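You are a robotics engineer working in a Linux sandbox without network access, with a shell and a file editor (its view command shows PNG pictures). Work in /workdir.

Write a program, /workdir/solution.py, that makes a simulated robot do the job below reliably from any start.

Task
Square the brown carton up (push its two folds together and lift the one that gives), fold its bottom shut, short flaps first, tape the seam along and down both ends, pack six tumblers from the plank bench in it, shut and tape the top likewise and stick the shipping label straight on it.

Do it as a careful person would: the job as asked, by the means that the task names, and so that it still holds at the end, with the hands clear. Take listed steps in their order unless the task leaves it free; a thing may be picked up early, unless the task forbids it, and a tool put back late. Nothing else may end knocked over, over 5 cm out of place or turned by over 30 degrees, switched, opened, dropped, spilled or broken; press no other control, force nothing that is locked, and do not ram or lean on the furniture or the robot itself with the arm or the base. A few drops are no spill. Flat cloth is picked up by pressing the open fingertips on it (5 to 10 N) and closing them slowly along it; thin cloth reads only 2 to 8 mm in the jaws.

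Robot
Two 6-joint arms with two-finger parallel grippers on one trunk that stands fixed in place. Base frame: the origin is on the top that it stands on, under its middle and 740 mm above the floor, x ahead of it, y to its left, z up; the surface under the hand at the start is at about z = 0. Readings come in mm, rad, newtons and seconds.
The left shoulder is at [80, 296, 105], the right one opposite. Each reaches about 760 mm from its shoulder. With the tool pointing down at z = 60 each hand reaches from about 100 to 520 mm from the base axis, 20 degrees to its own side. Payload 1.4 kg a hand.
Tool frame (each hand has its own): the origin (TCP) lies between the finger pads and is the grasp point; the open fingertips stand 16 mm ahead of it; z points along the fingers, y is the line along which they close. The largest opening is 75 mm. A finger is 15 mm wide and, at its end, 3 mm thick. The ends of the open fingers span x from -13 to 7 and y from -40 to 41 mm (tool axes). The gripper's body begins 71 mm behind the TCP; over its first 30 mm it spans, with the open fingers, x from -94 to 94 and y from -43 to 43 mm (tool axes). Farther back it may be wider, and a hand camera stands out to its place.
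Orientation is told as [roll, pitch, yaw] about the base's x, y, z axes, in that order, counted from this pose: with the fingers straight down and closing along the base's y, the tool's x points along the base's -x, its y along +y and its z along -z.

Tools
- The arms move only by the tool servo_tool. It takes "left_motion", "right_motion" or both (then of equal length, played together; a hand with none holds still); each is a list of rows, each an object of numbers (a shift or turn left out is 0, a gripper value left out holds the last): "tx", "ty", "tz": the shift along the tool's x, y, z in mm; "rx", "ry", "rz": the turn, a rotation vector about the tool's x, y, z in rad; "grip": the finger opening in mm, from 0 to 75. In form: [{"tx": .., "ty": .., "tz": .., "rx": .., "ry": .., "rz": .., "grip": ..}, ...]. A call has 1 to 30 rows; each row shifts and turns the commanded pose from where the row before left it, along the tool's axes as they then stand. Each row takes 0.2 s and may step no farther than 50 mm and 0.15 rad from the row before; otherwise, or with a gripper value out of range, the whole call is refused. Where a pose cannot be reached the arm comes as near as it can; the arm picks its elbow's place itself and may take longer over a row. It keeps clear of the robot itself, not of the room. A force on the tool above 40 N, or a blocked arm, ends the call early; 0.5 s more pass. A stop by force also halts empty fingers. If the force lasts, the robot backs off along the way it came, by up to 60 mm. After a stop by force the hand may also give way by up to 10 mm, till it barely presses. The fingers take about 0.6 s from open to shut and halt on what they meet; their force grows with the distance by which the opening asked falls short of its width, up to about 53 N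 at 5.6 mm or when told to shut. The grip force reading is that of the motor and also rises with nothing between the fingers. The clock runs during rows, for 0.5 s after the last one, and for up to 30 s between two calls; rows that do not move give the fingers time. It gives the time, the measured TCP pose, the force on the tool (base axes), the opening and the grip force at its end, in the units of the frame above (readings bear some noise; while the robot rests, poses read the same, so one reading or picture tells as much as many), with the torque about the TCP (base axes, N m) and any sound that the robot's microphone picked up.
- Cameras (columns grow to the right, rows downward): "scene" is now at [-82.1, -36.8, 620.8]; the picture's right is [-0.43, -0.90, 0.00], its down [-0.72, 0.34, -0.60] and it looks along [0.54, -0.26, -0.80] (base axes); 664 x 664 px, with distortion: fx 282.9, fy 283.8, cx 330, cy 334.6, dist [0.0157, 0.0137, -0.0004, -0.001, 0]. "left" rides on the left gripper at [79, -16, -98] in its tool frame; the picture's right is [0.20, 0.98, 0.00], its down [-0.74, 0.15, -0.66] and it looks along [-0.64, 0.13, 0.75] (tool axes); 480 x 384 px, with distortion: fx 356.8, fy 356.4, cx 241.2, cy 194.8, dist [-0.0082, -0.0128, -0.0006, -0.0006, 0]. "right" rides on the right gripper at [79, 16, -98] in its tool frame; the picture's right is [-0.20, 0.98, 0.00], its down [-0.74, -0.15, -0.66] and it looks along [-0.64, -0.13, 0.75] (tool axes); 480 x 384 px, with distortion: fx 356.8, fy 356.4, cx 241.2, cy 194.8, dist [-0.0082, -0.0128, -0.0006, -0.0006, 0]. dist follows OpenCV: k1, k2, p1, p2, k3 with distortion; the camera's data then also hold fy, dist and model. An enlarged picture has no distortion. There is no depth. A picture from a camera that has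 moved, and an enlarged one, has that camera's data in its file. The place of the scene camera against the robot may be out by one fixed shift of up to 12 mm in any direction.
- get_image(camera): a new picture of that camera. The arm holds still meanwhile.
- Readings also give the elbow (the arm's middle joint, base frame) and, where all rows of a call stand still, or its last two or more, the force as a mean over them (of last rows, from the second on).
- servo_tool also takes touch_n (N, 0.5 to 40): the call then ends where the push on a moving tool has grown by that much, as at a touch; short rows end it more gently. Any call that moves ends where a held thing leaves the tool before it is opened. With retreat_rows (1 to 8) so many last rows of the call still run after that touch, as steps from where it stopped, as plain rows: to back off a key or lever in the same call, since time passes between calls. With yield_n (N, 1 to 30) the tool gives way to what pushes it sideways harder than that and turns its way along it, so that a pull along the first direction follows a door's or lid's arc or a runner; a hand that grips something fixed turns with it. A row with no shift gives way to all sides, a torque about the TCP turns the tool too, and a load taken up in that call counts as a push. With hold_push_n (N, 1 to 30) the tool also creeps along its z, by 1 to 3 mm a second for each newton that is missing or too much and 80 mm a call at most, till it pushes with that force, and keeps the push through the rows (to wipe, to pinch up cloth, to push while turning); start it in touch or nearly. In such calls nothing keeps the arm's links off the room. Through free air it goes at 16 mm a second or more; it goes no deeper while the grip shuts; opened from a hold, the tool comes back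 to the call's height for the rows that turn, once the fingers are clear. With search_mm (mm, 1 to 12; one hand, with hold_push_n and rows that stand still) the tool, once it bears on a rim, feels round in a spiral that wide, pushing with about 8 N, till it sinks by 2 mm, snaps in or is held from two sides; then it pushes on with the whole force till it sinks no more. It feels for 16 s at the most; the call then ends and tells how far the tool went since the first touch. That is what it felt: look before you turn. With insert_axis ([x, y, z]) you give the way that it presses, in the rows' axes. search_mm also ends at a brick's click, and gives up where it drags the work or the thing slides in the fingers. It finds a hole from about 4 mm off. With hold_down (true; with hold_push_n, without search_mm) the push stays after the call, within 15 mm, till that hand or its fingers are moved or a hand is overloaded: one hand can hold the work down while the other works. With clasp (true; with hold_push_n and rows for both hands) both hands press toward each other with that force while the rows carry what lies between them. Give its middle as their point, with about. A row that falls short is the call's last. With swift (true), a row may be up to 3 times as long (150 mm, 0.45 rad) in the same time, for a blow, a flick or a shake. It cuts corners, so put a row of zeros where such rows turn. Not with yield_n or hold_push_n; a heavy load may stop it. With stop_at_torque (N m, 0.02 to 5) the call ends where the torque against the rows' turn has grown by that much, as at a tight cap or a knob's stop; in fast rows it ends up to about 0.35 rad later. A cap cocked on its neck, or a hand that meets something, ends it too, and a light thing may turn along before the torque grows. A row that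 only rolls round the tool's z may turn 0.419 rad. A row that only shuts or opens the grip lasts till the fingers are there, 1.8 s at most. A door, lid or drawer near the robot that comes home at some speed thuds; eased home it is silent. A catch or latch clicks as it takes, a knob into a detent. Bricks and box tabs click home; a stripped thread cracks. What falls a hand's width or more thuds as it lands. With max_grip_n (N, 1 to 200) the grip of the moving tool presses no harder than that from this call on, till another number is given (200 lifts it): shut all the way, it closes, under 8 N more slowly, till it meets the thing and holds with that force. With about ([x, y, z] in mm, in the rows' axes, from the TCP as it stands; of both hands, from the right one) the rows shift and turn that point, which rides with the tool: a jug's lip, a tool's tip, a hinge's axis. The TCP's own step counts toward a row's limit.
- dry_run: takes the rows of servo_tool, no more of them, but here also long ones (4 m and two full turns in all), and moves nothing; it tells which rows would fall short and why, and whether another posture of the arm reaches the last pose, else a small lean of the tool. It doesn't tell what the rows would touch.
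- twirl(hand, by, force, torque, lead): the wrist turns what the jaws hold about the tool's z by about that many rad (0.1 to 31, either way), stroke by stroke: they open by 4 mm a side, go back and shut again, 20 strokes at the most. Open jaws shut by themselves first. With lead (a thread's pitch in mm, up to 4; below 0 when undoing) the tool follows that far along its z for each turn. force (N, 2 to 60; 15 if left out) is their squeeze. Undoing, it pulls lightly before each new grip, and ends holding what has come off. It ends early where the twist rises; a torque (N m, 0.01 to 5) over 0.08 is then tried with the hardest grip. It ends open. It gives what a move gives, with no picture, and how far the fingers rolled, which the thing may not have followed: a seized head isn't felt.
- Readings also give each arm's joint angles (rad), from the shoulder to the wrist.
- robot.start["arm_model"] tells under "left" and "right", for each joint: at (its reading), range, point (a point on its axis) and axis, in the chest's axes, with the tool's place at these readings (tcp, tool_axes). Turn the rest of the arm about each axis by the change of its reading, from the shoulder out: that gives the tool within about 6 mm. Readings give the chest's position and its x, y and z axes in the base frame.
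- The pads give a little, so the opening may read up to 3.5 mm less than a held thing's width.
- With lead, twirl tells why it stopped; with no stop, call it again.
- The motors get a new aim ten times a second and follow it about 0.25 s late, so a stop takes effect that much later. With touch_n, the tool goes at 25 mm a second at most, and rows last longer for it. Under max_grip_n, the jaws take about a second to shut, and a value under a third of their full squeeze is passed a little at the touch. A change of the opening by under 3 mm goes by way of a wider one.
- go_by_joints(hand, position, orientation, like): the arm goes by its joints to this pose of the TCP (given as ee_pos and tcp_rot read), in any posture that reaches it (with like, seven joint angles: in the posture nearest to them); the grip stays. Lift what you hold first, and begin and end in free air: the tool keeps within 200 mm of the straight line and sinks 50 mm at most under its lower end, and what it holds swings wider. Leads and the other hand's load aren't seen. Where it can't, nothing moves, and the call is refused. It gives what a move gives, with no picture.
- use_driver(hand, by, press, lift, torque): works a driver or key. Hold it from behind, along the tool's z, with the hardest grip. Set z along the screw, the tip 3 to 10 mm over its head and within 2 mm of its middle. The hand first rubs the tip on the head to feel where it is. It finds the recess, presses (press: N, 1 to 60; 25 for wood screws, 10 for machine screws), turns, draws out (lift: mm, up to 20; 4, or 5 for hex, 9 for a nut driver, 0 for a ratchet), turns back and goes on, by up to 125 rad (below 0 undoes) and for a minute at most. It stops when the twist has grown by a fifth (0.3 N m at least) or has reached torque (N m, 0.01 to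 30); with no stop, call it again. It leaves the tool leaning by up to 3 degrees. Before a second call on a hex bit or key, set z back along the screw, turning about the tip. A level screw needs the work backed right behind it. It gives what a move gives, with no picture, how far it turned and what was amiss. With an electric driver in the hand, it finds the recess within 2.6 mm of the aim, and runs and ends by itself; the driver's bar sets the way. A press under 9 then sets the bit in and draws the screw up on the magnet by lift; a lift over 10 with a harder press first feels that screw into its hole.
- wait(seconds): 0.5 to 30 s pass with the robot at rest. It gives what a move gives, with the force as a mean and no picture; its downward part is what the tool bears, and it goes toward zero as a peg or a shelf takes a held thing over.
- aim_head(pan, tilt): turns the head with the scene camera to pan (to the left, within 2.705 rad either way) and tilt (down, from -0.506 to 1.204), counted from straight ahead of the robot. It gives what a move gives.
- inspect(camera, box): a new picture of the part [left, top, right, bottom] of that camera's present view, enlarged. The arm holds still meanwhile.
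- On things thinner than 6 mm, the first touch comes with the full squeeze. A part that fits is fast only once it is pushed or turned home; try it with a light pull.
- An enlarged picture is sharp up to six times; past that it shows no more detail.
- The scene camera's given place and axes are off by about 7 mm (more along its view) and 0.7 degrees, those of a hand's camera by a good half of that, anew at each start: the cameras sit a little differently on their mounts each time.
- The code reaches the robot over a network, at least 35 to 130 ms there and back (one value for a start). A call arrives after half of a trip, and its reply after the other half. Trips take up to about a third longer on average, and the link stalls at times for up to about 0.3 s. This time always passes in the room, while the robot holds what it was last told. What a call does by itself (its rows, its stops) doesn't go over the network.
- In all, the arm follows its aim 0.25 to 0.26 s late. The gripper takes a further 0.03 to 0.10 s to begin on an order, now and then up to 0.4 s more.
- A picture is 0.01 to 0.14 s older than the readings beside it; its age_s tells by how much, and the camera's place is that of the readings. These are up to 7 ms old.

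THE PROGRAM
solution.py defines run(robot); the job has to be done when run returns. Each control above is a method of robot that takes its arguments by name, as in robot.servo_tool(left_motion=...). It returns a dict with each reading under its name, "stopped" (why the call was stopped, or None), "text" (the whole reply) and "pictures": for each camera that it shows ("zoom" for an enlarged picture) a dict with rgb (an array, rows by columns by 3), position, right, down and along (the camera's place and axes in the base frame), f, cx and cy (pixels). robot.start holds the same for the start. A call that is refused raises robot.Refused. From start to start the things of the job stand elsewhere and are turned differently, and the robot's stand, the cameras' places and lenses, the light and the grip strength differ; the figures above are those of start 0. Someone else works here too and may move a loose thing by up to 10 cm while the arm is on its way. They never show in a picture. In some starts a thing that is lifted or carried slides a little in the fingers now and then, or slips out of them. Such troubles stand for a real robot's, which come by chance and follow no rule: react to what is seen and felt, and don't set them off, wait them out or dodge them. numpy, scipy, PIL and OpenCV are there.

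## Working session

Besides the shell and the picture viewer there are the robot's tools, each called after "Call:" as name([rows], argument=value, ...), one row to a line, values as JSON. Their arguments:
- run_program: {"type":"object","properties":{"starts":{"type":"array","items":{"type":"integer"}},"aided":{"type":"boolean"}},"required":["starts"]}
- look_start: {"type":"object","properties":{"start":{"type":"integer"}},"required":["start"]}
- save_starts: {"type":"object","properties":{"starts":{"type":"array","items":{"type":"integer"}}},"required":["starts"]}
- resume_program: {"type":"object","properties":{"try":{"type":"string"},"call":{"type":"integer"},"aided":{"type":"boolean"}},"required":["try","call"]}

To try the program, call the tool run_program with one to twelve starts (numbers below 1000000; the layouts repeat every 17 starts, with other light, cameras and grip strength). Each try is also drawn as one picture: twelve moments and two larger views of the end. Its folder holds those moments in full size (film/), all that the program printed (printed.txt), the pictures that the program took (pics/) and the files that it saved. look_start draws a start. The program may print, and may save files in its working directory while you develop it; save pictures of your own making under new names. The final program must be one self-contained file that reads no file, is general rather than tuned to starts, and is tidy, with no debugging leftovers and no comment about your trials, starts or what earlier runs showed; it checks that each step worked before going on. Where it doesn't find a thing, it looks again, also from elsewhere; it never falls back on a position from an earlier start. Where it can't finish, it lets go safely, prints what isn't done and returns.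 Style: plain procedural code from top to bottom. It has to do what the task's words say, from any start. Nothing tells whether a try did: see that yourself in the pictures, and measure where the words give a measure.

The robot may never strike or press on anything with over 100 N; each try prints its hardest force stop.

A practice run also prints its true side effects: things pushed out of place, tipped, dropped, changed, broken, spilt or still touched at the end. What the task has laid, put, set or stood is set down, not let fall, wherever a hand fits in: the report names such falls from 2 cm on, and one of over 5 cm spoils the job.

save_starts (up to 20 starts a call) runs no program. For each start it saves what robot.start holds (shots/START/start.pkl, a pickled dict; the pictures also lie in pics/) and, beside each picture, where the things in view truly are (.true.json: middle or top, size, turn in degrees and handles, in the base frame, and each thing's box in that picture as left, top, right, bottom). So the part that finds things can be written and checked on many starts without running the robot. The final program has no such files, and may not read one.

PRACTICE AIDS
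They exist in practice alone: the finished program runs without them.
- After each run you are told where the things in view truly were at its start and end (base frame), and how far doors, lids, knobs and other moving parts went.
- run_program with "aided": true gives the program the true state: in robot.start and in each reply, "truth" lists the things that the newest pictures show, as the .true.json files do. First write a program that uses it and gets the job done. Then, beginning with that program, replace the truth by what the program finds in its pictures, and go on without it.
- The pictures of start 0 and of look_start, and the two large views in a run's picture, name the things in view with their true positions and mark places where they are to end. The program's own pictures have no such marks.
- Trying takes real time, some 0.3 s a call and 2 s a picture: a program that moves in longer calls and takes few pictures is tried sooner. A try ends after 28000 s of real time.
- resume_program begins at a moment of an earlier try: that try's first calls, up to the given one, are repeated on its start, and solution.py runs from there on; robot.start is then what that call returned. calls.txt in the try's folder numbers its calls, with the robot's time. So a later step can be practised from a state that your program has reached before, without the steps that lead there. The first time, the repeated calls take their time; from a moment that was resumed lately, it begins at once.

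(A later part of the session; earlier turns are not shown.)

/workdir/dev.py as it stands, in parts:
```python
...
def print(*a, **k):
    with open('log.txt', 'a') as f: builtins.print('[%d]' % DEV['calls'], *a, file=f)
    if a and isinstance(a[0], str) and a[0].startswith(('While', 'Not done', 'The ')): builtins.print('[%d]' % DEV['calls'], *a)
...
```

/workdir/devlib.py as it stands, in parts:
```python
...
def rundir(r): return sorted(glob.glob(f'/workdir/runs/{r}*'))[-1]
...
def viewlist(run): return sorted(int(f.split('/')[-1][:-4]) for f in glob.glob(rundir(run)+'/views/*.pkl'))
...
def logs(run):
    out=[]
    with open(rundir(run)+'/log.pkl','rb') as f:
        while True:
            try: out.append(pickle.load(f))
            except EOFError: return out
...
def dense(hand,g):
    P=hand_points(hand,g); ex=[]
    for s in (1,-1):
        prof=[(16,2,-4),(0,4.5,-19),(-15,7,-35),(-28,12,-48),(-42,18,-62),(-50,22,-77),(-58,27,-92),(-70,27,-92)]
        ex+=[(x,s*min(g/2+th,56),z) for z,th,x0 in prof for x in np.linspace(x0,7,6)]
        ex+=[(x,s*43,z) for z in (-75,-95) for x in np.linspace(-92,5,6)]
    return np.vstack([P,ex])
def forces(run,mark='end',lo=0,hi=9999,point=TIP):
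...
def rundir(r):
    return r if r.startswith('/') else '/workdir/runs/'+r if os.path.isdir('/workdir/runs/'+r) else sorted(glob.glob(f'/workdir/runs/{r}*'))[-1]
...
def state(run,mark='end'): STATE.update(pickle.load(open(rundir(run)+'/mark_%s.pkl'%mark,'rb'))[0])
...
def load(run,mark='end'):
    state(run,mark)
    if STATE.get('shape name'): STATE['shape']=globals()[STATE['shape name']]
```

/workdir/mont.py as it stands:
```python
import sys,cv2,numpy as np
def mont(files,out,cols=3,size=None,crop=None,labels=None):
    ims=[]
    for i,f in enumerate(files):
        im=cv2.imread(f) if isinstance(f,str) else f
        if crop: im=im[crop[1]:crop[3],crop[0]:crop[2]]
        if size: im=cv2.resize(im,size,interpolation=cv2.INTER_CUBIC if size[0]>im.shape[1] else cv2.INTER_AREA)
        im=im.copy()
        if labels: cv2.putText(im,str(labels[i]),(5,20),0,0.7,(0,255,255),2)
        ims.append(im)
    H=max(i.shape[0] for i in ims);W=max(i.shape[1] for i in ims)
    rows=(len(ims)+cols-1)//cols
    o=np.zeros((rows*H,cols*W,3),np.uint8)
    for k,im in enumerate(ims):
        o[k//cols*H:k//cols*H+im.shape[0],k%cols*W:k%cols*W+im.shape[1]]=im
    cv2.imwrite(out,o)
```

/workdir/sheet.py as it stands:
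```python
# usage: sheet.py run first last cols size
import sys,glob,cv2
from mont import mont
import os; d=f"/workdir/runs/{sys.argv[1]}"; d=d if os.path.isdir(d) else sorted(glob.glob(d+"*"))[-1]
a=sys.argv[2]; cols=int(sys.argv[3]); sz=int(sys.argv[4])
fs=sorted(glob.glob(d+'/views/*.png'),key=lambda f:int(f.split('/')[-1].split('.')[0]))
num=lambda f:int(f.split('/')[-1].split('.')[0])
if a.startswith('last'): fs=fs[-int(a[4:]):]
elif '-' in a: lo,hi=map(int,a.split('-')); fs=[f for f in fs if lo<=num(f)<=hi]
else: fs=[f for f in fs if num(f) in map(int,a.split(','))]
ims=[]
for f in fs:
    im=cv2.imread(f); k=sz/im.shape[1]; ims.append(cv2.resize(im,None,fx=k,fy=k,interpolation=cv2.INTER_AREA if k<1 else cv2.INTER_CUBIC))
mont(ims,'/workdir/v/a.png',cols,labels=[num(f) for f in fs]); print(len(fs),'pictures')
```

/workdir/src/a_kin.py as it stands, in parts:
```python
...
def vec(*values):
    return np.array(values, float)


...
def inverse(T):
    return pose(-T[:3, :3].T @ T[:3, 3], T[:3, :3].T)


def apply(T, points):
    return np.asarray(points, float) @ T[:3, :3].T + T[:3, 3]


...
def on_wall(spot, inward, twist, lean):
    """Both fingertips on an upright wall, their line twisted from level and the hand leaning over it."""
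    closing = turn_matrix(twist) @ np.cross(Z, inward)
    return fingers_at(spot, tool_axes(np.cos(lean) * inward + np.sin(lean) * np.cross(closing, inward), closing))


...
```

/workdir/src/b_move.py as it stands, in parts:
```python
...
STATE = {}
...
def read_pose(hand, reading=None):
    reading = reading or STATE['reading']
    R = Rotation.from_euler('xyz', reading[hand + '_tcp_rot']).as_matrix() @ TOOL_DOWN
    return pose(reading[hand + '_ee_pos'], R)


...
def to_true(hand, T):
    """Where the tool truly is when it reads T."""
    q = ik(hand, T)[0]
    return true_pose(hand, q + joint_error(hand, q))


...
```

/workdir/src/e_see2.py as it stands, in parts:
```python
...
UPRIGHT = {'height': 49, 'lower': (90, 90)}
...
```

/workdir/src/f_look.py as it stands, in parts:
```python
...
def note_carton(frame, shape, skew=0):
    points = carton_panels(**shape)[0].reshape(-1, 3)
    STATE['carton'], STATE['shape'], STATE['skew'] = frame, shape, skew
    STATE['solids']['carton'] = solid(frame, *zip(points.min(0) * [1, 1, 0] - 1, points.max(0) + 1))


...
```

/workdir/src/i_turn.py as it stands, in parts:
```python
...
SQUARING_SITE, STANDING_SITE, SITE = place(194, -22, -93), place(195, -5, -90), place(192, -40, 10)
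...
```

View /workdir/v/a.png

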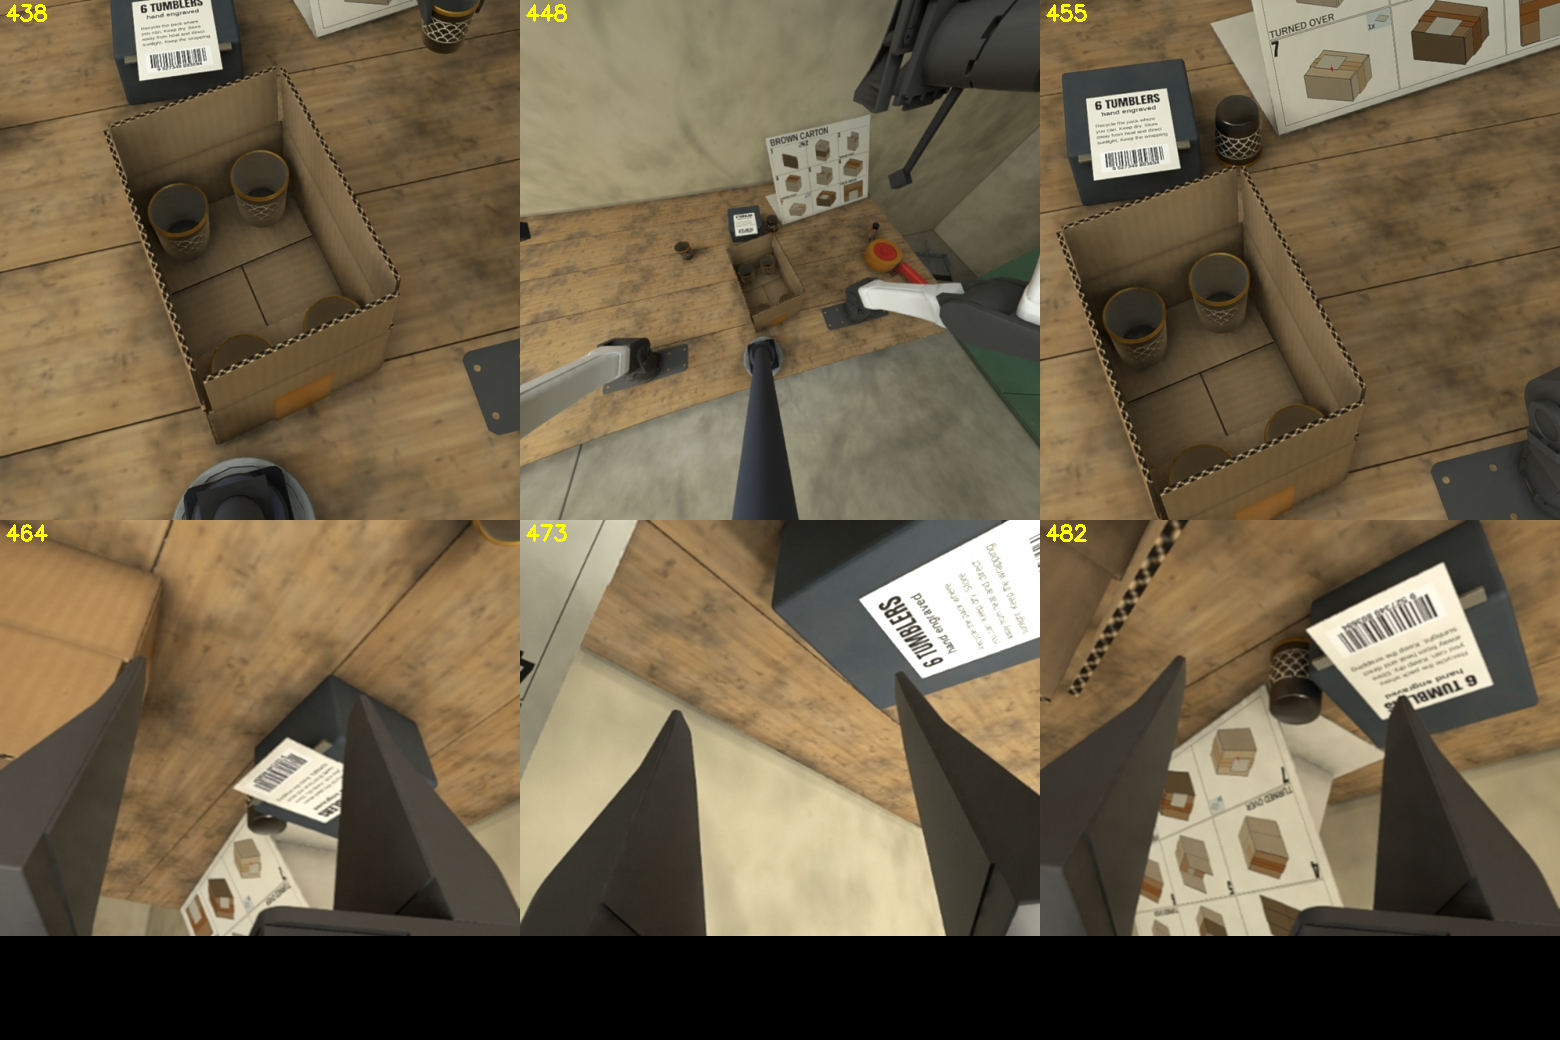

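```bash
cd /workdir; cat src/b_room.py; grep -n "def tumblers_in" -A42 src/e_see.py
```

```text
# ---------------------------------------------------------------- room to move

def hand_points(hand, opening):
    """Points on the outline of a gripper and its camera, in the tool's frame."""
    points = []
    for s in (1, -1):
        for x, z, thick in ((7, 16, 2), (-4, 16, 2), (7, -15, 7), (-35, -15, 7), (7, -40, 18), (-62, -42, 18),
                            (-92, -58, 27), (-45, -58, 27), (7, -58, 27)):
            points += [(x, s * opening / 2, z), (x, s * min(opening / 2 + thick, 56), z)]
        points += [(x, s * 43, z) for x in (-92, -45, 5) for z in (-70, -95)]
    points += [(-CRANK + 30 * np.cos(a), 30 * np.sin(a), z) for a in np.arange(8) * np.pi / 4 for z in (-120, -155, -190)]
    side = -16 * SIDE[hand]
    points += [vec(90, side, -116) + 18 * s * axis for s in (1, -1) for axis in np.eye(3)]
    return np.array(points + [(x, side / 2, -123) for x in (10, 35, 60)], float)


def line_distance(points, a, b):
    share = np.clip((points - a) @ (b - a) / ((b - a) @ (b - a)), 0, 1)
    return np.linalg.norm(points - a - share[:, None] * (b - a), axis=1).min()


def postures(hand, T, outline):
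    """Points of a hand and its arm, as they truly stand and as the robot reckons them, with the thickness around each."""
    q = true_joints(hand, T)
    clouds = []
    for angles, shift in ((q, STATE['shift'][hand]), (q - joint_error(hand, q), 0)):
        tool, joints = arm_chain(hand, angles)
        arm = joints[:-1, None] + np.linspace(0, 1, 6)[:, None] * np.diff(joints, axis=0)[:, None]
        clouds.append(np.vstack([arm.reshape(-1, 3), apply(tool, outline)]) + shift)
    return clouds, np.r_[np.full(24, 36), np.zeros(len(outline))]


def body_room(hand, clouds):
    margin, feet = np.inf, (vec(60, 300, 0), vec(60, -300, 0))
    for cloud, shift in zip(clouds, (STATE['shift'][hand], 0)):
        arm, points = cloud[:24], cloud[24:]
        margin = min(margin, *(line_distance(points - shift, foot, foot + 110 * Z) - 80 for foot in feet),
                     line_distance(points, arm[0], arm[5]) - 62, line_distance(points, 0 * Z, 600 * Z) - 32,
                     line_distance(points, 0 * Z, 30 * Z) - 55, line_distance(arm, 0 * Z, 600 * Z) - 62)
    return margin


def bench_room(cloud, outline):
    return min(cloud[24:][outline[:, 2] < -30, 2].min() - 5, cloud[12:24, 2].min() - 45)


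def room(hand, T, outline):
    """The least of a pose's margins, in mm: to the bench, to the robot's own body and (scaled) to the joints' limits."""
    margin = 100 * reach_margin(hand, T)
    if margin < 0:
        return margin
    clouds = postures(hand, T, outline)[0]
    return min(margin, body_room(hand, clouds), bench_room(clouds[0], outline))


def pushing_room(hand, T, push, opening=0):
    """The margin to the robot's own body and to the joints' limits of the aim for a push."""
    T = pushing(hand, T, push)
    return min(100 * reach_margin(hand, T) + 15, body_room(hand, postures(hand, T, hand_points(hand, opening))[0][1:] * 2))


def raised(hand, T, height):
    """The pose that much higher, leaning away from the arm's base as little as the wrist allows."""
    across = unit(np.cross(T[:3, 3] - [60, 300 * SIDE[hand], 0], Z))
    poses = [pose(T[:3, 3] + height * Z, turn_matrix(tilt * across) @ T[:3, :3]) for tilt in np.arange(0, 0.8, 0.04)]
    return max(poses, key=lambda U: min(0.08, reach_margin(hand, U)))


def solid(frame, *spans):
    """A box, given by its spans along the frame's axes."""
    return inverse(frame @ pose(np.mean(spans, 1))), np.ptp(spans, axis=1) / 2


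def solid_distance(points, box):
    over = np.abs(apply(box[0], points)) - box[1]
    return np.linalg.norm(np.maximum(over, 0), axis=-1) + np.minimum(over.max(-1), 0)


def arm_at(hand, T=None, opening=None):
    """The points of an arm, for the other one to keep clear of."""
    return postures(hand, aim(hand) if T is None else T, hand_points(hand, gap(hand) if opening is None else opening))


def clearance(hand, T, outline, ignore=(), other=None, floor=-np.inf):
    """Like room, and also to the things on the bench, to the other arm, and of the lowest point to a floor."""
    margin = 100 * reach_margin(hand, T)
    if margin < 0:
        return margin - 30
    clouds, thick = postures(hand, T, outline)
    margin = min(margin + 15, body_room(hand, clouds), bench_room(clouds[0], outline))
    load = apply(T, STATE['held'][hand])
    points, around = np.vstack([clouds[0], load]), np.r_[thick, np.zeros(len(load))]
    margin = min(margin, points[:, 2].min() - floor)
    for name, box in STATE['solids'].items():
        if name not in ignore:
            margin = min(margin, (solid_distance(points, box) - around).min())
    if other is not None:
        for own, size, theirs in ((points, around, other[0][0]), (clouds[1], thick, other[0][1])):
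            margin = min(margin, (cdist(own, theirs) - size[:, None] - other[1]).min() - 10)
    return margin


def joint_ways(first, last):
    """Lists of joint angles to pass: straight, then more and more raised, then by ever wider detours."""
    yield [first, last]
    lift = vec(0, 1, 1, 1, 1, 0)
    for up, over in sorted(itertools.product((0, 0.3, 0.6, 1), repeat=2), key=sum)[1:]:
        yield [first] + [q + share * lift * (PARKED - q) for q, share in ((first, up), (last, over)) if share] + [last]
    chance = np.random.default_rng(0)
    for spread in np.linspace(0.15, 0.7, 300):
        vias = first + np.outer((0.3, 0.7), last - first) + spread * (chance.normal(size=6) + chance.normal(size=(2, 6)) / 2)
        yield [first, *np.clip(vias, Q_LOW + 0.25, Q_HIGH - 0.25), last]


def plan_way(hand, goal, opening, other):
    """The first of these ways that keeps 25 mm from everything, or as much as its ends allow."""
    outline = hand_points(hand, opening)
    ends = [(T[:3, 3], clearance(hand, T, outline, other=other, floor=0)) for T in (aim(hand), goal)]
    best = (-np.inf,)
    for way in joint_ways(true_joints(hand, aim(hand)), true_joints(hand, goal)):
        spare = least = np.inf
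        for q in np.vstack([np.linspace(a, b, 2 + int(np.abs(b - a).max() / 0.07))[1:] for a, b in zip(way, way[1:])]):
            T = true_pose(hand, q)
            needed = min(25, *(there - 4 + 0.15 * np.linalg.norm(T[:3, 3] - end) for end, there in ends))
            margin = clearance(hand, T, outline, other=other, floor=0)
            spare, least = min(spare, margin - needed), min(least, margin)
            if spare < best[0]:
                break
        best = max(best, (spare, least, way), key=lambda option: option[0])
        if spare >= 0:
            break
    if best[0] < 0 or min(m for _, m in ends) < 8: print('   tight way', hand, round(best[0]), round(best[1]), [round(m) for _, m in ends])  # DEV
    if best[0] < -18 and best[1] < -2:
        raise Trouble('no free way for the %s arm' % hand)
    return joint_path(hand, best[2])


def travel(grips=None, **goals):
    """Takes one hand or both through free air to poses that may lie far off."""
    paths = {}
    for hand, goal in goals.items():
        opening = max((grips or {}).get(hand, 0), gap(hand))
        paths[hand] = plan_way(hand, within_reach(hand, goal), opening, None if OTHER[hand] in goals else arm_at(OTHER[hand]))
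    count = max(map(len, paths.values()))
    paths = {h: p + p[-1:] * (count - len(p)) for h, p in paths.items()}
    if len(paths) == 2 and min(clearance('left', A, hand_points('left', 75), STATE['solids'], arm_at('right', B, 75))
                               for A, B in list(zip(paths['left'], paths['right']))[2:-2] or [goals.values()]) < 0:
        for hand, goal in goals.items():
            travel(grips, **{hand: goal})
    else:
        play(paths, grips)
    for hand in goals:
        realign(hand)


def park(*hands):
    goals = {h: true_pose(h, PARKED) for h in hands if np.abs(true_joints(h, aim(h)) - PARKED).max() > 0.05}
    if goals:
        travel(**goals)


def roomiest(hand, ways, opening=0, ignore=(), other=None, extra=lambda T: np.inf, ample=25):
    """Of several lists of poses, the first with ample clearance or else the clearest, and its margin. The other arm
    counts as parked unless it is given."""
    outline, other = hand_points(hand, opening), other or arm_at(OTHER[hand], true_pose(OTHER[hand], PARKED))
    best = (-np.inf, None)
    for way in ways:
        margin = ample
        for T in way:
            margin = min(margin, clearance(hand, T, outline, ignore, other), extra(T))
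            if margin <= best[0]:
                break
        else:
            best = (margin, way)
            if margin >= ample:
                break
    return best
73:def tumblers_in(view, area, rim=GLASS_HEIGHT, hidden=3):
74-    """Gold rims round a grey inside: how clear each is, and its place. So many twelfths of a rim may be hidden."""
75-    x0, x1, y0, y1 = area
76-    grid, light, warmth, _, inside = seen_from_above(view, (x0 - 30, x1 + 30, y0 - 30, y1 + 30), 1.0, rim)
77-    gold = np.where(inside, np.minimum(warmth, 1.3) + 0.5 * light, 0)
78-    ring, within = disc(22, 24), disc(15, 19)
79-    contrast = np.sort([mean_under(gold, ring[ring @ rz(a)[:, 0] > 22], 1) - mean_under(gold, within[
80-        within @ rz(a)[:, 0] > 0.96 * np.linalg.norm(within, axis=1)], 1) for a in np.arange(12) * np.pi / 6], axis=0)
81-    score = np.minimum(contrast[hidden:hidden + 4], 1).mean(0) * (mean_under((warmth < 0.85) & inside, disc(0, 18), 1) > 0.5)
82-    score *= cv2.dilate(mean_under(cv2.dilate(np.uint8(inside & (warmth > 1.3)), np.ones((3, 3))), ring, 1), np.ones((7, 7))) > 0.08
83-    found = []
84-    for at in peaks(score, 6, 35):
85-        if score[at] > 0.36:
86-            near = np.maximum(score - 0.8 * score[at], 0) * (np.linalg.norm(grid - grid[at], axis=2) < 5)
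87-            found.append((score[at], np.tensordot(near, grid[..., :2], 2) / near.sum()))
88-    return found
89-
90-
91-def tumbler_outline(count):
92-    """Points on the edge of a tumbler's foot, then on its rim."""
93-    return np.vstack([ring_of(17.5, 0 * Z, count), ring_of(GLASS_RADIUS, GLASS_HEIGHT * Z, count)])
94-
95-
96-def tumbler_shapes(view, middle, span, turns, count=1):
97-    """The best poses near a place for a tumbler that is turned in one of these ways, and how well each explains what is
98-    dark and what is gold in the picture."""
99-    (x, y), sight = middle[:2], unit(view['T'][:3, 3] - middle)
100-    grid, light, warmth, _, inside = seen_from_above(view, (x - span - 50, x + span + 50, y - span - 50, y + span + 50), 2.0, middle[2])
101-    dark = inside & ((warmth < 0.7) | (light < np.median(light) - 0.55))
102-    gold, around, scores = cv2.dilate(np.uint8(inside & (warmth > 1.35)), np.ones((2, 2))), patch(-64, 64, -64, 64, 3), []
103-    for R in turns:
104-        points = (tumbler_outline(24) - GLASS_HEIGHT / 2 * Z) @ R.T
105-        flat = points - np.outer(points[:, 2], sight / sight[2])
106-        sides = ConvexHull(flat[:, :2]).equations
107-        out = (around[:, :2] @ sides[:, :2].T + sides[:, 2]).max(1)
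108-        rim = flat[24:][(points[24:] - points[24:].mean(0)) @ sight > 0] - 2 * (R[:, 2] - R[2, 2] * sight / sight[2])
109-        scores.append(mean_under(dark, around[out < -3], 2) - mean_under(dark, around[(out > 2) & (out < 8)], 2)
110-                      + 0.5 * mean_under(gold, rim, 2))
111-    scores = np.array(scores)[:, 25:-25, 25:-25]
112-    best = [(at, turns[scores.argmax(0)[at]]) for at in peaks(scores.max(0), count, 20)]
113-    return [(scores.max(0)[at], pose(grid[25:, 25:][at] - GLASS_HEIGHT / 2 * R[:, 2], R)) for at, R in best]
114-
115-
```

```bash
cd /workdir; awk -F'[][]' '$2>=515 && $2<=625' runs/109_start203/log.txt | grep -v "\] fallen" | cut -c1-170 | head -70; sed -n 115,135p src/e_see.py; grep -n "def carrying_room" -B32 -A48 src/g_shift.py
```

```text
[528]    hidden right [ 310. -140.  165.] 84 124
[531]    hidden left [310. 105. 165.] 76 74
[534]    hidden right [ 170. -175.  165.] 31 47
[537]    hidden right [ 485. -350.  165.] 17 30
[540]    hidden right [ 345. -175.  165.] 43 20
[543]    hidden right [ 170. -175.  165.] 21 14
[546]    hidden right [ 485. -140.  165.] 5 9
[549] tumblers [[395.0, 41.0], [278.0, 19.0]] ['tumbler 1']
[549] carry 140 0 lift 0 margin 14
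[549]    tight way right 4 6 [59, 6]
[551] confirm 0.86 0.85 0
[556]    carton [ 194. -166.] 7.8 [0.7  0.73 2.5 ]
[556]        C=([182,-91,47.0],8,90) Fb=90 Ft=2 I=([192,-162,8.0],8,None) K=93 Kt=8 Lt=-2 R=87 Rt=0
[556]    tight way left 1 9 [7, 57]
[556]    tight way right -4 13 [19, 13]
[570]    hidden right [ 240. -315.  165.] 72 175
[570]    tight way right -3 14 [13, 15]
[572]    tight way right -4 13 [15, 13]
[573]    hidden left [310. -35. 165.] 48 127
[576]    hidden left [345. -70. 165.] 47 107
[579]    hidden right [ 485. -350.  165.] 17 90
[579]    tight way right -3 14 [13, 17]
[581]    tight way right -2 13 [17, 13]
[582]    hidden right [ 205. -315.  165.] 53 79
[582]    tight way right -4 14 [13, 15]
[584]    tight way right -4 13 [15, 13]
[585]    hidden right [ 275. -315.  165.] 61 70
[585]    tight way right -3 14 [13, 15]
[587]    tight way right -2 13 [15, 13]
[589]    hidden left [ 380. -105.  165.] 9 66
[592] tumblers [[395.0, 41.0], [375.0, -35.0]] ['tumbler 1']
[592] stand up left 3 5 [[-0.8, 0.0, -0.6], [42.0, 0.0, 6.0]]
[603] tumblers [[395.0, 41.0], [401.0, 142.0]] []
[603] carry 126 2 lift 0 margin 14
[603]    tight way right -2 6 [13, 6]
[605] confirm 0.77 0.76 0
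[610]    carton [191. -35.] 10.2 [0.79 0.83 2.5 ]
[610]        C=([177,38,47.0],10,90) Fb=90 Ft=1 I=([189,-32,8.0],10,None) K=93 Kb=90 Kt=12 Lt=-1 Rt=0
[614] take left [401. 142.] [-1.6 -0.5  0. ] -0.86
[618] confirm 0.79 0.8 1
[620]    packed left [ 1. 39. 56.] 0 47.7
[625]    carton [191. -35.] 9.8 [0.78 0.79 2.5 ]
[625]        C=([177,38,47.0],10,90) Ft=1 I=([189,-32,8.0],10,None) Kt=11 Lt=-1 Rt=0

def rim_place(view, frame):
    """Where a tumbler would stand whose rim showed in the same spot of the picture as that of one in this pose."""
    return on_level(view, project(view, apply(frame, GLASS_HEIGHT * Z)), GLASS_HEIGHT)[0]


def fallen_in(view, spot, span):
    """Tumblers that lie on their sides near a spot: how clear each is, on the scale of the rims, and its pose, with the
    origin in the foot and z toward the rim."""
    turns, found = [rz(yaw) @ ry(1.48) for yaw in np.radians(np.arange(0, 360, 5))], []
    for score, frame in tumbler_shapes(view, vec(*spot[:2], 21), span, turns[::3], 1 + span // 30):
        if score > 0.75:
            score, frame = tumbler_shapes(view, apply(frame, GLASS_HEIGHT / 2 * Z), 12, turns)[0]
            x, y, _ = apply(frame, GLASS_HEIGHT / 2 * Z)
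            standing = max(tumbler_shapes(view, vec(*near[:2], GLASS_HEIGHT / 2), 24, [np.eye(3)])[0][0]
                           for near in ((x, y), rim_place(view, frame)))
            standing += 0.15 * bool(tumblers_in(view, (x - 20, x + 20, y - 20, y + 20)))
            print('fallen', apply(frame, 29 * Z).round(), np.degrees(np.arctan2(frame[1, 2], frame[0, 2])).round(), round(score, 2), round(standing, 2))  # DEV
            found += [(CLEAR_RIM + min(0, score - 1), frame)] * bool(score > max(0.88, standing + 0.02))
    return found

83-def carry(poses, start, goal, grips, squeeze, pull, lift, confirm):
84-    """Clasps a thing between both hands and takes it from one place to another."""
85-    def clasped(hand, k, frame, up, force):
86-        return pushing(hand, shifted(poses[hand][k], up * Z), force - squeeze * SIDE[hand] * frame[:3, 1])
87-
88-    force = pull * unit(goal[:3, 3] - start[:3, 3] + 1e-6)
89-    travel(grips, **{h: poses[h][0] for h in SIDE})
90-    confirm()
91-    move(step=20, **{h: poses[h][1] for h in SIDE})
92-    ways = {h: [poses[h][2], clasped(h, 2, start, 0, 0), clasped(h, 2, start, lift, force),
93-                clasped(h, 3, goal, lift, force), clasped(h, 3, goal, 0, 0), poses[h][3], poses[h][4]] for h in SIDE}
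94-    move(step=8, unbroken=squeeze > 10, **ways)
95-    move(step=20, **{h: poses[h][5] for h in SIDE})
96-
97-
98-def carton_clasp(goal, aheads=(0,), steepest=0.75):
99-    """Where the carton is clasped to take it to the goal, one of these distances ahead of its middle: the margin, each
100-    hand's poses, and the two frames."""
101-    start, shape = STATE['carton'], STATE['shape']
102-    crosswise = abs(start[1, 0]) > 0.8
103-    turn = place(0, 0, -90 * np.sign(start[1, 0]) if crosswise else 0)
104-    across = (104 if crosswise else 74) * Y - ASKEW * ((shape is TUBE) * Z + (shape is STANDING) * X)
105-    options = []
106-    for ahead in aheads:
107-        spot = vec(min(ahead, 45 if crosswise else 75), 0, max(55, shape['height']))
108-        plans = {h: carry_poses(h, start @ turn, goal @ turn, spot + SIDE[h] * across, 45, ['carton'], steepest) for h in SIDE}
109-        options.append((min(plan[0] for plan in plans.values()), {h: plans[h][1] for h in SIDE}, start @ turn, goal @ turn))
110-        if options[-1][0] > 5:
111-            break
112-    return max(options, key=lambda option: option[0])
113-
114-
115:def carrying_room(goal, clasp=()):
116-    """The least margin of the hands and of the upright carton on its way to the goal."""
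117-    outline = pieces_of(loop(rectangle(-104, 104, -74, 74, 40)))[:, 0]
118-    boxes = [box for name, box in STATE['solids'].items() if name != 'carton']
119-    return min(carton_clasp(goal, *clasp)[0] + 8, sweep_room(frames_along([STATE['carton'], goal], 50), outline, boxes))
120-
121-
122-def bring_carton(goal, within=8.0):
123-    """Carries the carton to the goal unless it stands close enough to it. Where the hands have no room at its middle, they
124-    slide it by its far end."""
125-    for tried in range(4):
126-        distance, angle = apart(STATE['carton'], goal)
127-        if max(distance, 130 * angle) < within * (1, 1, 2, 2.5)[tried]:
128-            return
129-        clasp, lift = carton_clasp(goal, (0, 8, 16) if STATE['shape'] is TUBE else (0,)), 8
130-        if clasp[0] < -15 and 'lie' not in STATE['shape']:
131-            clasp, lift = carton_clasp(goal, *FAR_CLASP), 0
132-        print('carry', round(distance), round(np.degrees(angle)), 'lift', lift, 'margin', round(clasp[0]))  # DEV
133-        if clasp[0] < -20 or tried == 3:
134-            raise Trouble('the carton cannot be brought to its place')
135-        loaded = len(STATE['packed']) / 6
136-        carry(*clasp[1:], dict.fromkeys(SIDE, 45), 5 + 3 * loaded, loaded, lift, confirm_carton)
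137-        see_carton((goal, STATE['shape']))
138-
139-
140-def feeder_clasp(goal, ignore=()):
141-    start, end = (T @ pose((41, 0, -LABEL_HEIGHT)) for T in (STATE['label'], goal))
142-    plans = {h: carry_poses(h, start, end, vec(0, 60 * SIDE[h], 35), FEEDER_GRIPS[h], ['feeder', 'label', *ignore], 1.1) for h in SIDE}
143-    return min(plan[0] for plan in plans.values()), {h: plans[h][1] for h in SIDE}, start, end
144-
145-
146-def feeder_berth():
147-    """The nearest place for the feeder outside the work zone."""
148-    label, best = STATE['label'], (-np.inf, None)
149-    boxes = [STATE['solids'][name] for name in ('wall', 'leaflet', 'gun')]
150-    for shift in sorted([0 * Z, *level_grid(-10, 200, -200, 200, 10).reshape(-1, 3)], key=np.linalg.norm):
151-        goal = shifted(label, shift)
152-        if min(solid_distance(apply(goal, FEEDER_OUTLINE), zone).min() for zone in WORK_ZONE) > (8 if shift.any() else -3):
153-            if not shift.any():
154-                return label
155-            margin = sweep_room(frames_along([label, goal], 30), FEEDER_OUTLINE, boxes)
156-            margin = min(margin, feeder_clasp(goal, STATE['tumblers'])[0] if margin > best[0] else margin)
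157-            best = max(best, (margin, goal), key=lambda option: option[0])
158-            if margin > 12:
159-                break
160-    print('berth', best[0], best[1][:2, 3] - label[:2, 3])  # DEV
161-    if best[0] < 0:
162-        raise Trouble('there is no place to slide the label feeder to')
163-    return best[1]
```

```bash
cd /workdir; python3 sheet.py 109_start206 517,554,588 3 520; python3 -c "
from devlib import *
forces('109_start206','trouble4',514,518)
for n,c,r in logs('109_start206'):
    if n in (516,553): print(r['left_force'], r['left_joint angles'], r['left_elbow'])
print(STATE['solids']['wall'][0], inverse(STATE['solids']['wall'][0])[:3,3])
"
```

```text
3 pictures
515 l tip [313. 258. 458.] F [-0.6 -0.5  0.4] | r tip [ 283. -263.  469.] F [ 0.  -0.6  0.1]
516 l tip [525.  71. 140.] F [-2.3  0.8  2.2] | r tip [ 283. -263.  469.] F [-0.  -0.6  0. ]
518 l tip [539.  63. 219.] F [-0.9  0.7 -3. ] | r tip [ 283. -263.  469.] F [ 0.  -0.7  0.1]
[-5.1, 2.8, -4.5] [0.513, 0.702, 0.0, 0.709, 1.183, 1.517, -0.52] [225.5, 208.1, 307.2]
[-0.7, 1.3, -2.0] [0.508, 0.733, 0.0, 0.726, 1.103, 1.511, -0.525] [227.6, 202.4, 301.7]
[[   1.     -0.01    0.   -840.  ]
 [   0.01    1.      0.      0.  ]
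 [   0.      0.      1.   -700.  ]
 [   0.      0.      0.      1.  ]] [839.97  -7.33 700.  ]
```

View /workdir/v/a.png

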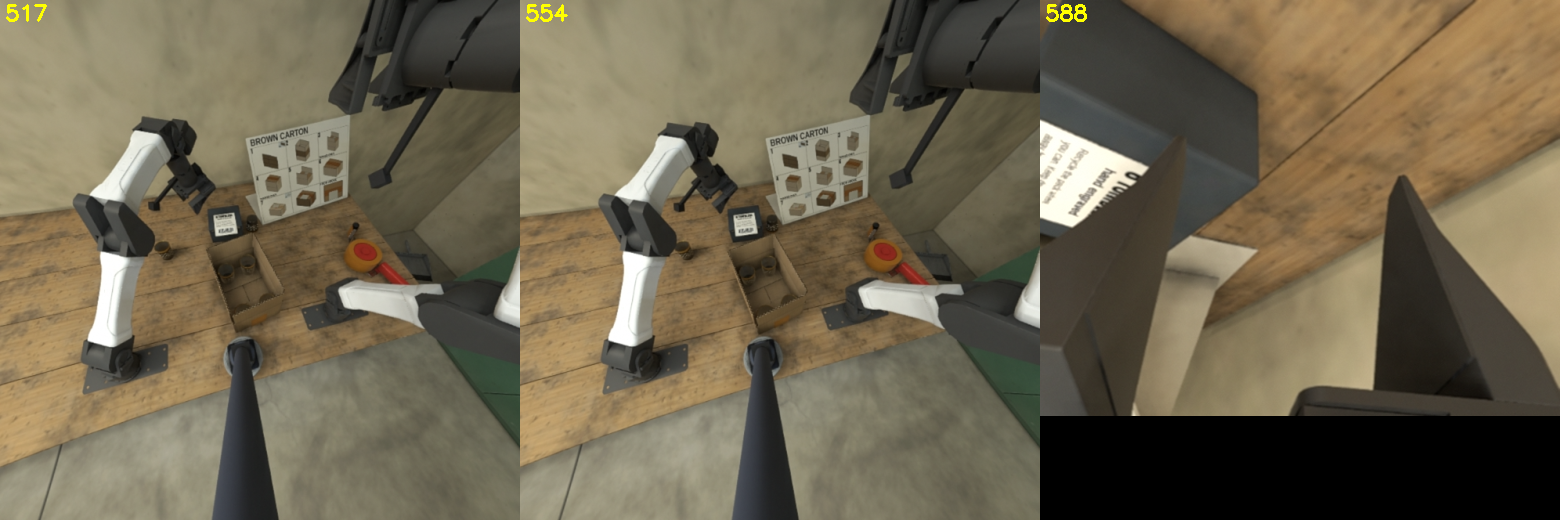

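```bash
cd /workdir; grep -n "def play" -A48 src/b_move.py; sed -n 50,82p src/g_shift.py; grep -n FAR_CLASP src/*.py | head -3; cat e_pinch.py
```

```text
136:def play(paths, grips=None, **options):
137-    """Runs the hands through equally long lists of true poses, a row each. Tells whether it ended at a touch."""
138-    count = len(next(iter(paths.values())))
139-    for first in range(0, count, 30):
140-        motions = {}
141-        for hand, path in paths.items():
142-            rows = []
143-            for T in path[first:first + 30]:
144-                goal = fk(hand, motor_joints(hand, T))
145-                step = inverse(STATE['command'][hand]) @ goal
146-                row = dict(zip(('tx', 'ty', 'tz', 'rx', 'ry', 'rz'),
147-                               map(float, [*step[:3, 3], *turn_vector(step[:3, :3])])))
148-                if grips and hand in grips:
149-                    row['grip'] = float(grips[hand])
150-                rows.append(row)
151-                STATE['command'][hand] = goal
152-            motions[hand + '_motion'] = rows
153-        reading = STATE['reading'] = STATE['robot'].servo_tool(**motions, **options)
154-        if 'out of reach' in reading['text'] or reading['stopped']:
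155-            print('   STOP', [l[:150] for l in reading['text'].split('\n') if ('stopped' in l and 'as was asked' not in l) or 'out of reach' in l])  # DEV
156-            STATE['astray'] |= set(paths)
157-        if reading['stopped']:
158-            for hand in paths:
159-                STATE['command'][hand] = read_pose(hand)
160-            if 'touch_n' in options:
161-                return True
162-            raise (Blocked if 'blocked' in reading['stopped'] else Trouble)('a move ended early: %s' % reading['stopped'])
163-    return False
164-
165-
166-def realign(hand):
167-    """After a move that ended early, gives the arm its aim anew as a whole pose. Needs free air."""
168-    if hand in STATE['astray']:
169-        T = STATE['command'][hand]
170-        angles = Rotation.from_matrix(T[:3, :3] @ TOOL_DOWN).as_euler('xyz')
171-        try:
172-            STATE['reading'] = STATE['robot'].go_by_joints(
173-                hand=hand, position=T[:3, 3].tolist(), orientation=angles.tolist(),
174-                like=np.insert(ik(hand, T)[0], 2, 0).tolist())
175-            STATE['astray'].discard(hand)
176-        except STATE['robot'].Refused as refusal:
177-            print('the %s arm keeps its aim: %s' % (hand, refusal))
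178-
179-
180-def move(step=30.0, turn=0.11, grips=None, options=None, unbroken=False, **goals):
181-    """Straight lines through true poses; lists for two hands are passed point by point together. An unbroken move takes
182-    longer steps where it wouldn't fit into one call."""
183-    goals = {h: g if isinstance(g, list) else [g] for h, g in goals.items()}
184-    legs = max(map(len, goals.values()))


def drag(way):
    """Presses the open right fingertips on the flat carton and takes it along. It turns only under both, so each feels
    for it first; its height is felt anew for each stretch."""
    travel({'right': 75}, right=way[0])
    confirm_carton()
    levels = [feel_down('right', rocked(way[1], -0.1 * s, DRAG_TIP + 37.5 * s * Y), DRAG_TIP + 37.5 * s * Y) for s in (1, -1)]
    print('   tips', np.round(levels, 1))  # DEV
    way = [rocked(T, np.clip((levels[0] - levels[1]) / 75, -0.1, 0.1), DRAG_TIP) for T in way]
    move(step=10, right=[shifted(way[1], 10 * Z), pushing('right', way[1], -7 * Z, DRAG_TIP)])
    for first in range(1, len(way) - 2, 3):
        stretch = way[first:min(first + 4, len(way) - 1)]
        start, end = apply(stretch[0], DRAG_TIP), apply(stretch[-1], DRAG_TIP)
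        level = np.clip(apply(where('right'), DRAG_TIP)[2] - start[2], -10, 10) * Z
        force = BENCH_FRICTION * 13 * unit(end - start + 1e-6) - 12 * Z
        move(step=12, right=[pushing('right', shifted(T, level), force, DRAG_TIP) for T in stretch])
        print('   drag', level[2].round(), (apply(where('right'), DRAG_TIP) - end).round())  # DEV
    here = where('right')
    move(step=8, right=[pushing('right', here, -7 * Z, DRAG_TIP), raised('right', here, 15), raised('right', here, 50)])


def carry_poses(hand, start, goal, spot, opening, ignore, steepest=0.75):
    """Poses for clasping a spot of the wall on the hand's side, from one place to another."""
    def at(frame, out, lean):
        return frame @ on_wall(spot + SIDE[hand] * out * Y, -SIDE[hand] * Y, 0 * Z, lean)

    return roomiest(hand, ([raised(hand, at(start, 25, lean), up), at(start, 14, lean), at(start, 0, lean),
                            at(goal, 0, lean), at(goal, 16, lean), raised(hand, at(goal, 25, lean), 70)]
                           for up in (70, 35) for lean in (0.65, 0.5, 0.75, 0.35, 0.95, 1.1) if lean <= steepest),
                    opening, ignore, ample=14)


src/g_shift.py:7:FAR_CLASP = ((0, 16, 45, 75), 1.1)
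src/g_shift.py:131:            clasp, lift = carton_clasp(goal, *FAR_CLASP), 0
src/h_tumbler.py:203:            if solid_distance(outline, solid(goal, (-104, 104), (-74, 74), (0, 100))).min() > 45 and carrying_room(goal, FAR_CLASP) > 0:
def experiment(robot):
    rng = np.random.default_rng(int(robot.start['pictures']['scene']['f'] * 1000))
    left = {'gun': int(rng.random() < 0.3), 'tumbler': 1}
    def slip(name):
        kind = name.split()[0]
        if left[kind] and rng.random() < (0.6 if kind == 'gun' else 0.15):
            left[kind] -= 1
            return rng.uniform(40, 450) if kind == 'gun' else 15 + 300 * rng.random() ** 2
        return 1e9
    servo = STATE['robot'].servo_tool
    def stopping(**kw):
        r = servo(**kw)
        if not DEV.get('pinched') and any(f.name == 'hold_label' for f in traceback.extract_stack()):
            DEV['pinched'] = True
            print('pinch', r['stopped'], [np.round(np.subtract(r[h + '_ee_pos'], STATE['reading'][h + '_ee_pos']), 1) for h in SIDE])
            r = dict(r, stopped=r['stopped'] or 'emulated force stop')
        return r
    STATE['robot'].servo_tool = stopping
    DEV.update(slip=slip, halt=3, most=10, snaps=False)
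    job(); look('scene')
```

```bash
cd /workdir; python3 sheet.py 109_start203 551-556 3 520; python3 - <<'E'
from devlib import *
for c in viewlist('109_start203'):
    if 545<=c<=612:
        v=pickle.load(open(rundir('109_start203')+'/views/%03d.pkl'%c,'rb'))
        t=[(x['name'],x.get('angle') or x.get('joints') or x.get('parts')) for x in v['truth'] or [] if 'carton' in x['name']]
        if c in (551,556,605,610): print(c,[x for x in v['truth'] if 'carton' in x['name']][:1])
E
```

```text
2 pictures
551 [{'name': 'brown carton', 'centre': [174.0, 33.0, 48.0], 'size': [200.0, 91.0, 4.0], 'yaw': 9.0, 'tilt': 90, 'foot_top_z': [2.0, 93.0]}]
556 [{'name': 'brown carton', 'centre': [182.0, -91.0, 47.0], 'size': [200.0, 91.0, 4.0], 'yaw': 8.0, 'tilt': 90, 'foot_top_z': [2.0, 93.0]}]
605 [{'name': 'brown carton', 'centre': [182.0, -91.0, 47.0], 'size': [200.0, 91.0, 4.0], 'yaw': 8.0, 'tilt': 90, 'foot_top_z': [2.0, 93.0]}]
610 [{'name': 'brown carton', 'centre': [177.0, 38.0, 47.0], 'size': [200.0, 91.0, 4.0], 'yaw': 10.0, 'tilt': 90, 'foot_top_z': [2.0, 93.0]}]
```

View /workdir/v/a.png

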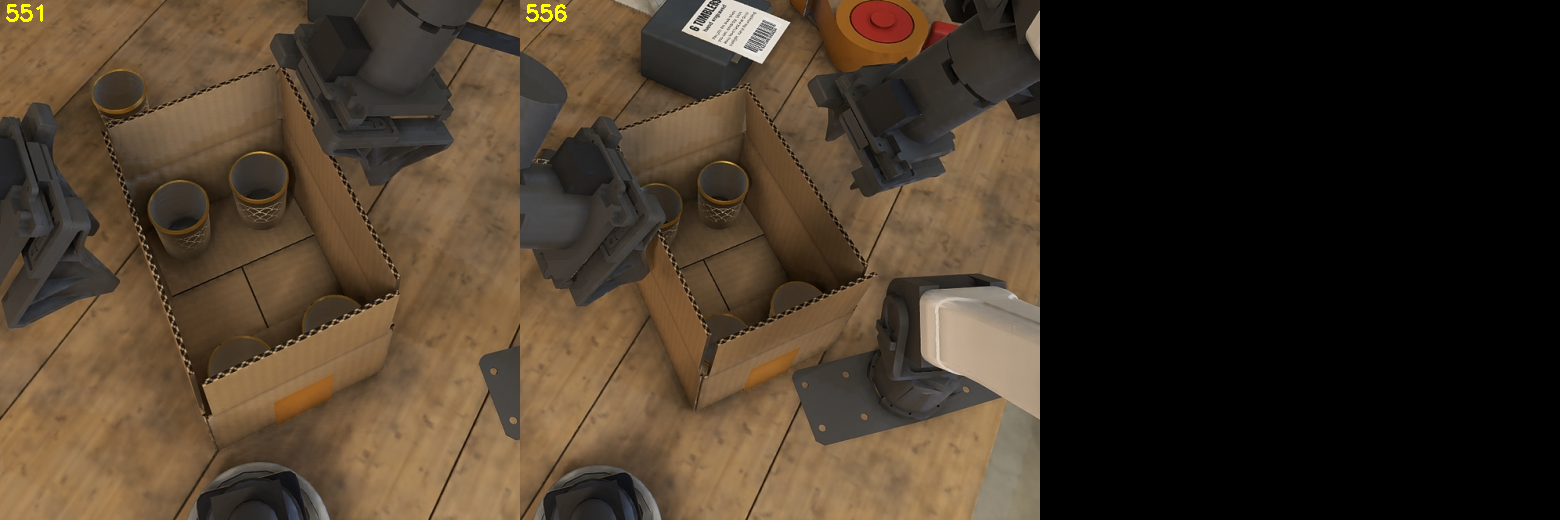

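```bash
cd /workdir; grep -n "def on_wall" -A8 src/*.py; grep -n "^UPRIGHT\|^STANDING\|^TOP_CREASED\|^TOP_FOLDED" src/*.py; ls runs/109_start203/*.pkl; python3 - <<'E'
from devlib import *
state('109_start203','trouble1') if os.path.exists(rundir('109_start203')+'/mark_trouble1.pkl') else state('109_start203')
print(STATE['shape'])
for n,c,r in logs('109_start203'):
    if 550<=n<=556 or 604<=n<=610:
        T=to_true('right',read_pose('right',r))
        print(n, T[:3,3].round(), 'z',T[:3,2].round(2),'x',T[:3,0].round(2), np.degrees(np.arccos(-T[2,2])).round())
note_carton(SITE,UPRIGHT)
for lean in (0.35,0.5,0.65,0.75,0.95):
    T=on_wall(vec(0,-74,max(55,UPRIGHT['height'])),Y,0*Z,lean)
    P=apply(T,dense('right',45)); P=P[(P[:,2]>100)&(P[:,2]<175)]
    print(lean,T[:3,3].round(),'nearest to flap',(-74-P[:,1].max()).round(1),P[P[:,1].argmax()].round())
E
```

```text
src/a_kin.py:107:def on_wall(spot, inward, twist, lean):
src/a_kin.py-108-    """Both fingertips on an upright wall, their line twisted from level and the hand leaning over it."""
src/a_kin.py-109-    closing = turn_matrix(twist) @ np.cross(Z, inward)
src/a_kin.py-110-    return fingers_at(spot, tool_axes(np.cos(lean) * inward + np.sin(lean) * np.cross(closing, inward), closing))
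src/a_kin.py-111-
src/a_kin.py-112-
src/a_kin.py-113-def base_distance(hand, spot):
src/a_kin.py-114-    return np.hypot(spot[0] - 60, spot[1] - 300 * SIDE[hand])
src/a_kin.py-115-
src/e_see2.py:76:STANDING = {'height': 117}
src/e_see2.py:82:UPRIGHT = {'height': 49, 'lower': (90, 90)}
src/e_see2.py:83:TOP_CREASED = UPRIGHT | {'upper': (66, 66, 0, 0)}
src/e_see2.py:84:TOP_FOLDED = UPRIGHT | {'upper': (87, 87, 52, 52)}
runs/109_start203/log.pkl
runs/109_start203/mark_calibrate.pkl
runs/109_start203/mark_end.pkl
runs/109_start203/mark_fold_bottom_long_flaps.pkl
runs/109_start203/mark_fold_bottom_short_flaps.pkl
runs/109_start203/mark_make_room.pkl
runs/109_start203/mark_pack.pkl
runs/109_start203/mark_square_up.pkl
runs/109_start203/mark_stand_bottom_up.pkl
runs/109_start203/mark_survey.pkl
runs/109_start203/mark_tape_bottom.pkl
runs/109_start203/mark_trouble1.pkl
runs/109_start203/mark_trouble2.pkl
runs/109_start203/mark_trouble3.pkl
runs/109_start203/mark_trouble4.pkl
runs/109_start203/mark_trouble5.pkl
runs/109_start203/mark_trouble6.pkl
runs/109_start203/mark_turn_upright.pklTraceback (most recent call last):
  File "<stdin>", line 3, in <module>
KeyError: 'shape'
```

```bash
cd /workdir; python3 - <<'E'
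from devlib import *
state('109_start203','pack')
print(STATE['shape'])
for n,c,r in logs('109_start203'):
    if 550<=n<=556 or 604<=n<=610:
        T=to_true('right',read_pose('right',r))
        print(n, T[:3,3].round(), 'z',T[:3,2].round(2),'x',T[:3,0].round(2), 'lean',np.arcsin(-T[2,2]).round(2))
note_carton(SITE,UPRIGHT)
for lean in (0.35,0.5,0.65,0.75,0.95,1.1):
    T=on_wall(vec(0,-74,max(55,UPRIGHT['height'])),Y,0*Z,lean)
    P=apply(T,dense('right',45)); P=P[(P[:,2]>100)&(P[:,2]<185)]
    print(lean,T[:3,3].round(),'nearest to flap',(-74-P[:,1].max()).round(1),P[P[:,1].argmax()].round())
E
```

```text
Traceback (most recent call last):
  File "<stdin>", line 3, in <module>
KeyError: 'shape'
```

```bash
cd /workdir; python3 - <<'E'
from devlib import *
state('109_start203','pack')
for n,c,r in logs('109_start203'):
    if 550<=n<=556 or 604<=n<=610:
        T=to_true('right',read_pose('right',r))
        print(n, T[:3,3].round(), 'z',T[:3,2].round(2),'x',T[:3,0].round(2), 'lean',np.arcsin(-T[2,2]).round(2))
note_carton(SITE,UPRIGHT)
for lean in (0.35,0.5,0.65,0.75,0.95,1.1):
    T=on_wall(vec(0,-74,max(55,UPRIGHT['height'])),Y,0*Z,lean)
    P=apply(T,dense('right',45)); P=P[(P[:,2]>100)&(P[:,2]<185)]
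    print(lean,T[:3,3].round(),'nearest to flap',(-74-P[:,1].max()).round(1),P[P[:,1].argmax()].round())
E
```

```text
550 [ 223. -141.  140.] z [-0.06  0.45 -0.89] x [ 0.14 -0.88 -0.45] lean 1.1
552 [ 220. -124.   84.] z [-0.06  0.49 -0.87] x [ 0.15 -0.86 -0.49] lean 1.06
553 [ 223. -247.   82.] z [-0.04  0.5  -0.87] x [ 0.15 -0.85 -0.5 ] lean 1.05
554 [ 220. -268.   74.] z [-0.06  0.47 -0.88] x [ 0.14 -0.87 -0.47] lean 1.08
555 [ 221. -280.  139.] z [ 0.2   0.47 -0.86] x [ 0.28 -0.87 -0.41] lean 1.03
604 [ 207. -266.  140.] z [ 0.31  0.53 -0.79] x [ 0.32 -0.84 -0.44] lean 0.91
606 [ 199. -254.   76.] z [-0.07  0.47 -0.88] x [ 0.11 -0.87 -0.47] lean 1.08
607 [ 202. -128.   78.] z [-0.08  0.43 -0.9 ] x [ 0.16 -0.89 -0.43] lean 1.12
608 [ 205. -131.   75.] z [-0.09  0.46 -0.88] x [ 0.16 -0.87 -0.47] lean 1.08
609 [ 206. -142.  137.] z [-0.09  0.45 -0.89] x [ 0.15 -0.88 -0.46] lean 1.1
0.35 [  0. -88.  63.] nearest to flap 16.1 [-22. -90. 101.]
0.5 [  0. -87.  65.] nearest to flap 9.0 [-22. -83. 103.]
0.65 [  0. -85.  67.] nearest to flap 1.4 [-22. -75. 175.]
0.75 [  0. -84.  68.] nearest to flap -10.6 [-22. -63. 175.]
0.95 [  0. -81.  70.] nearest to flap -34.2 [-22. -40. 170.]
1.1 [  0. -79.  71.] nearest to flap -51.1 [-22. -23. 164.]
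```

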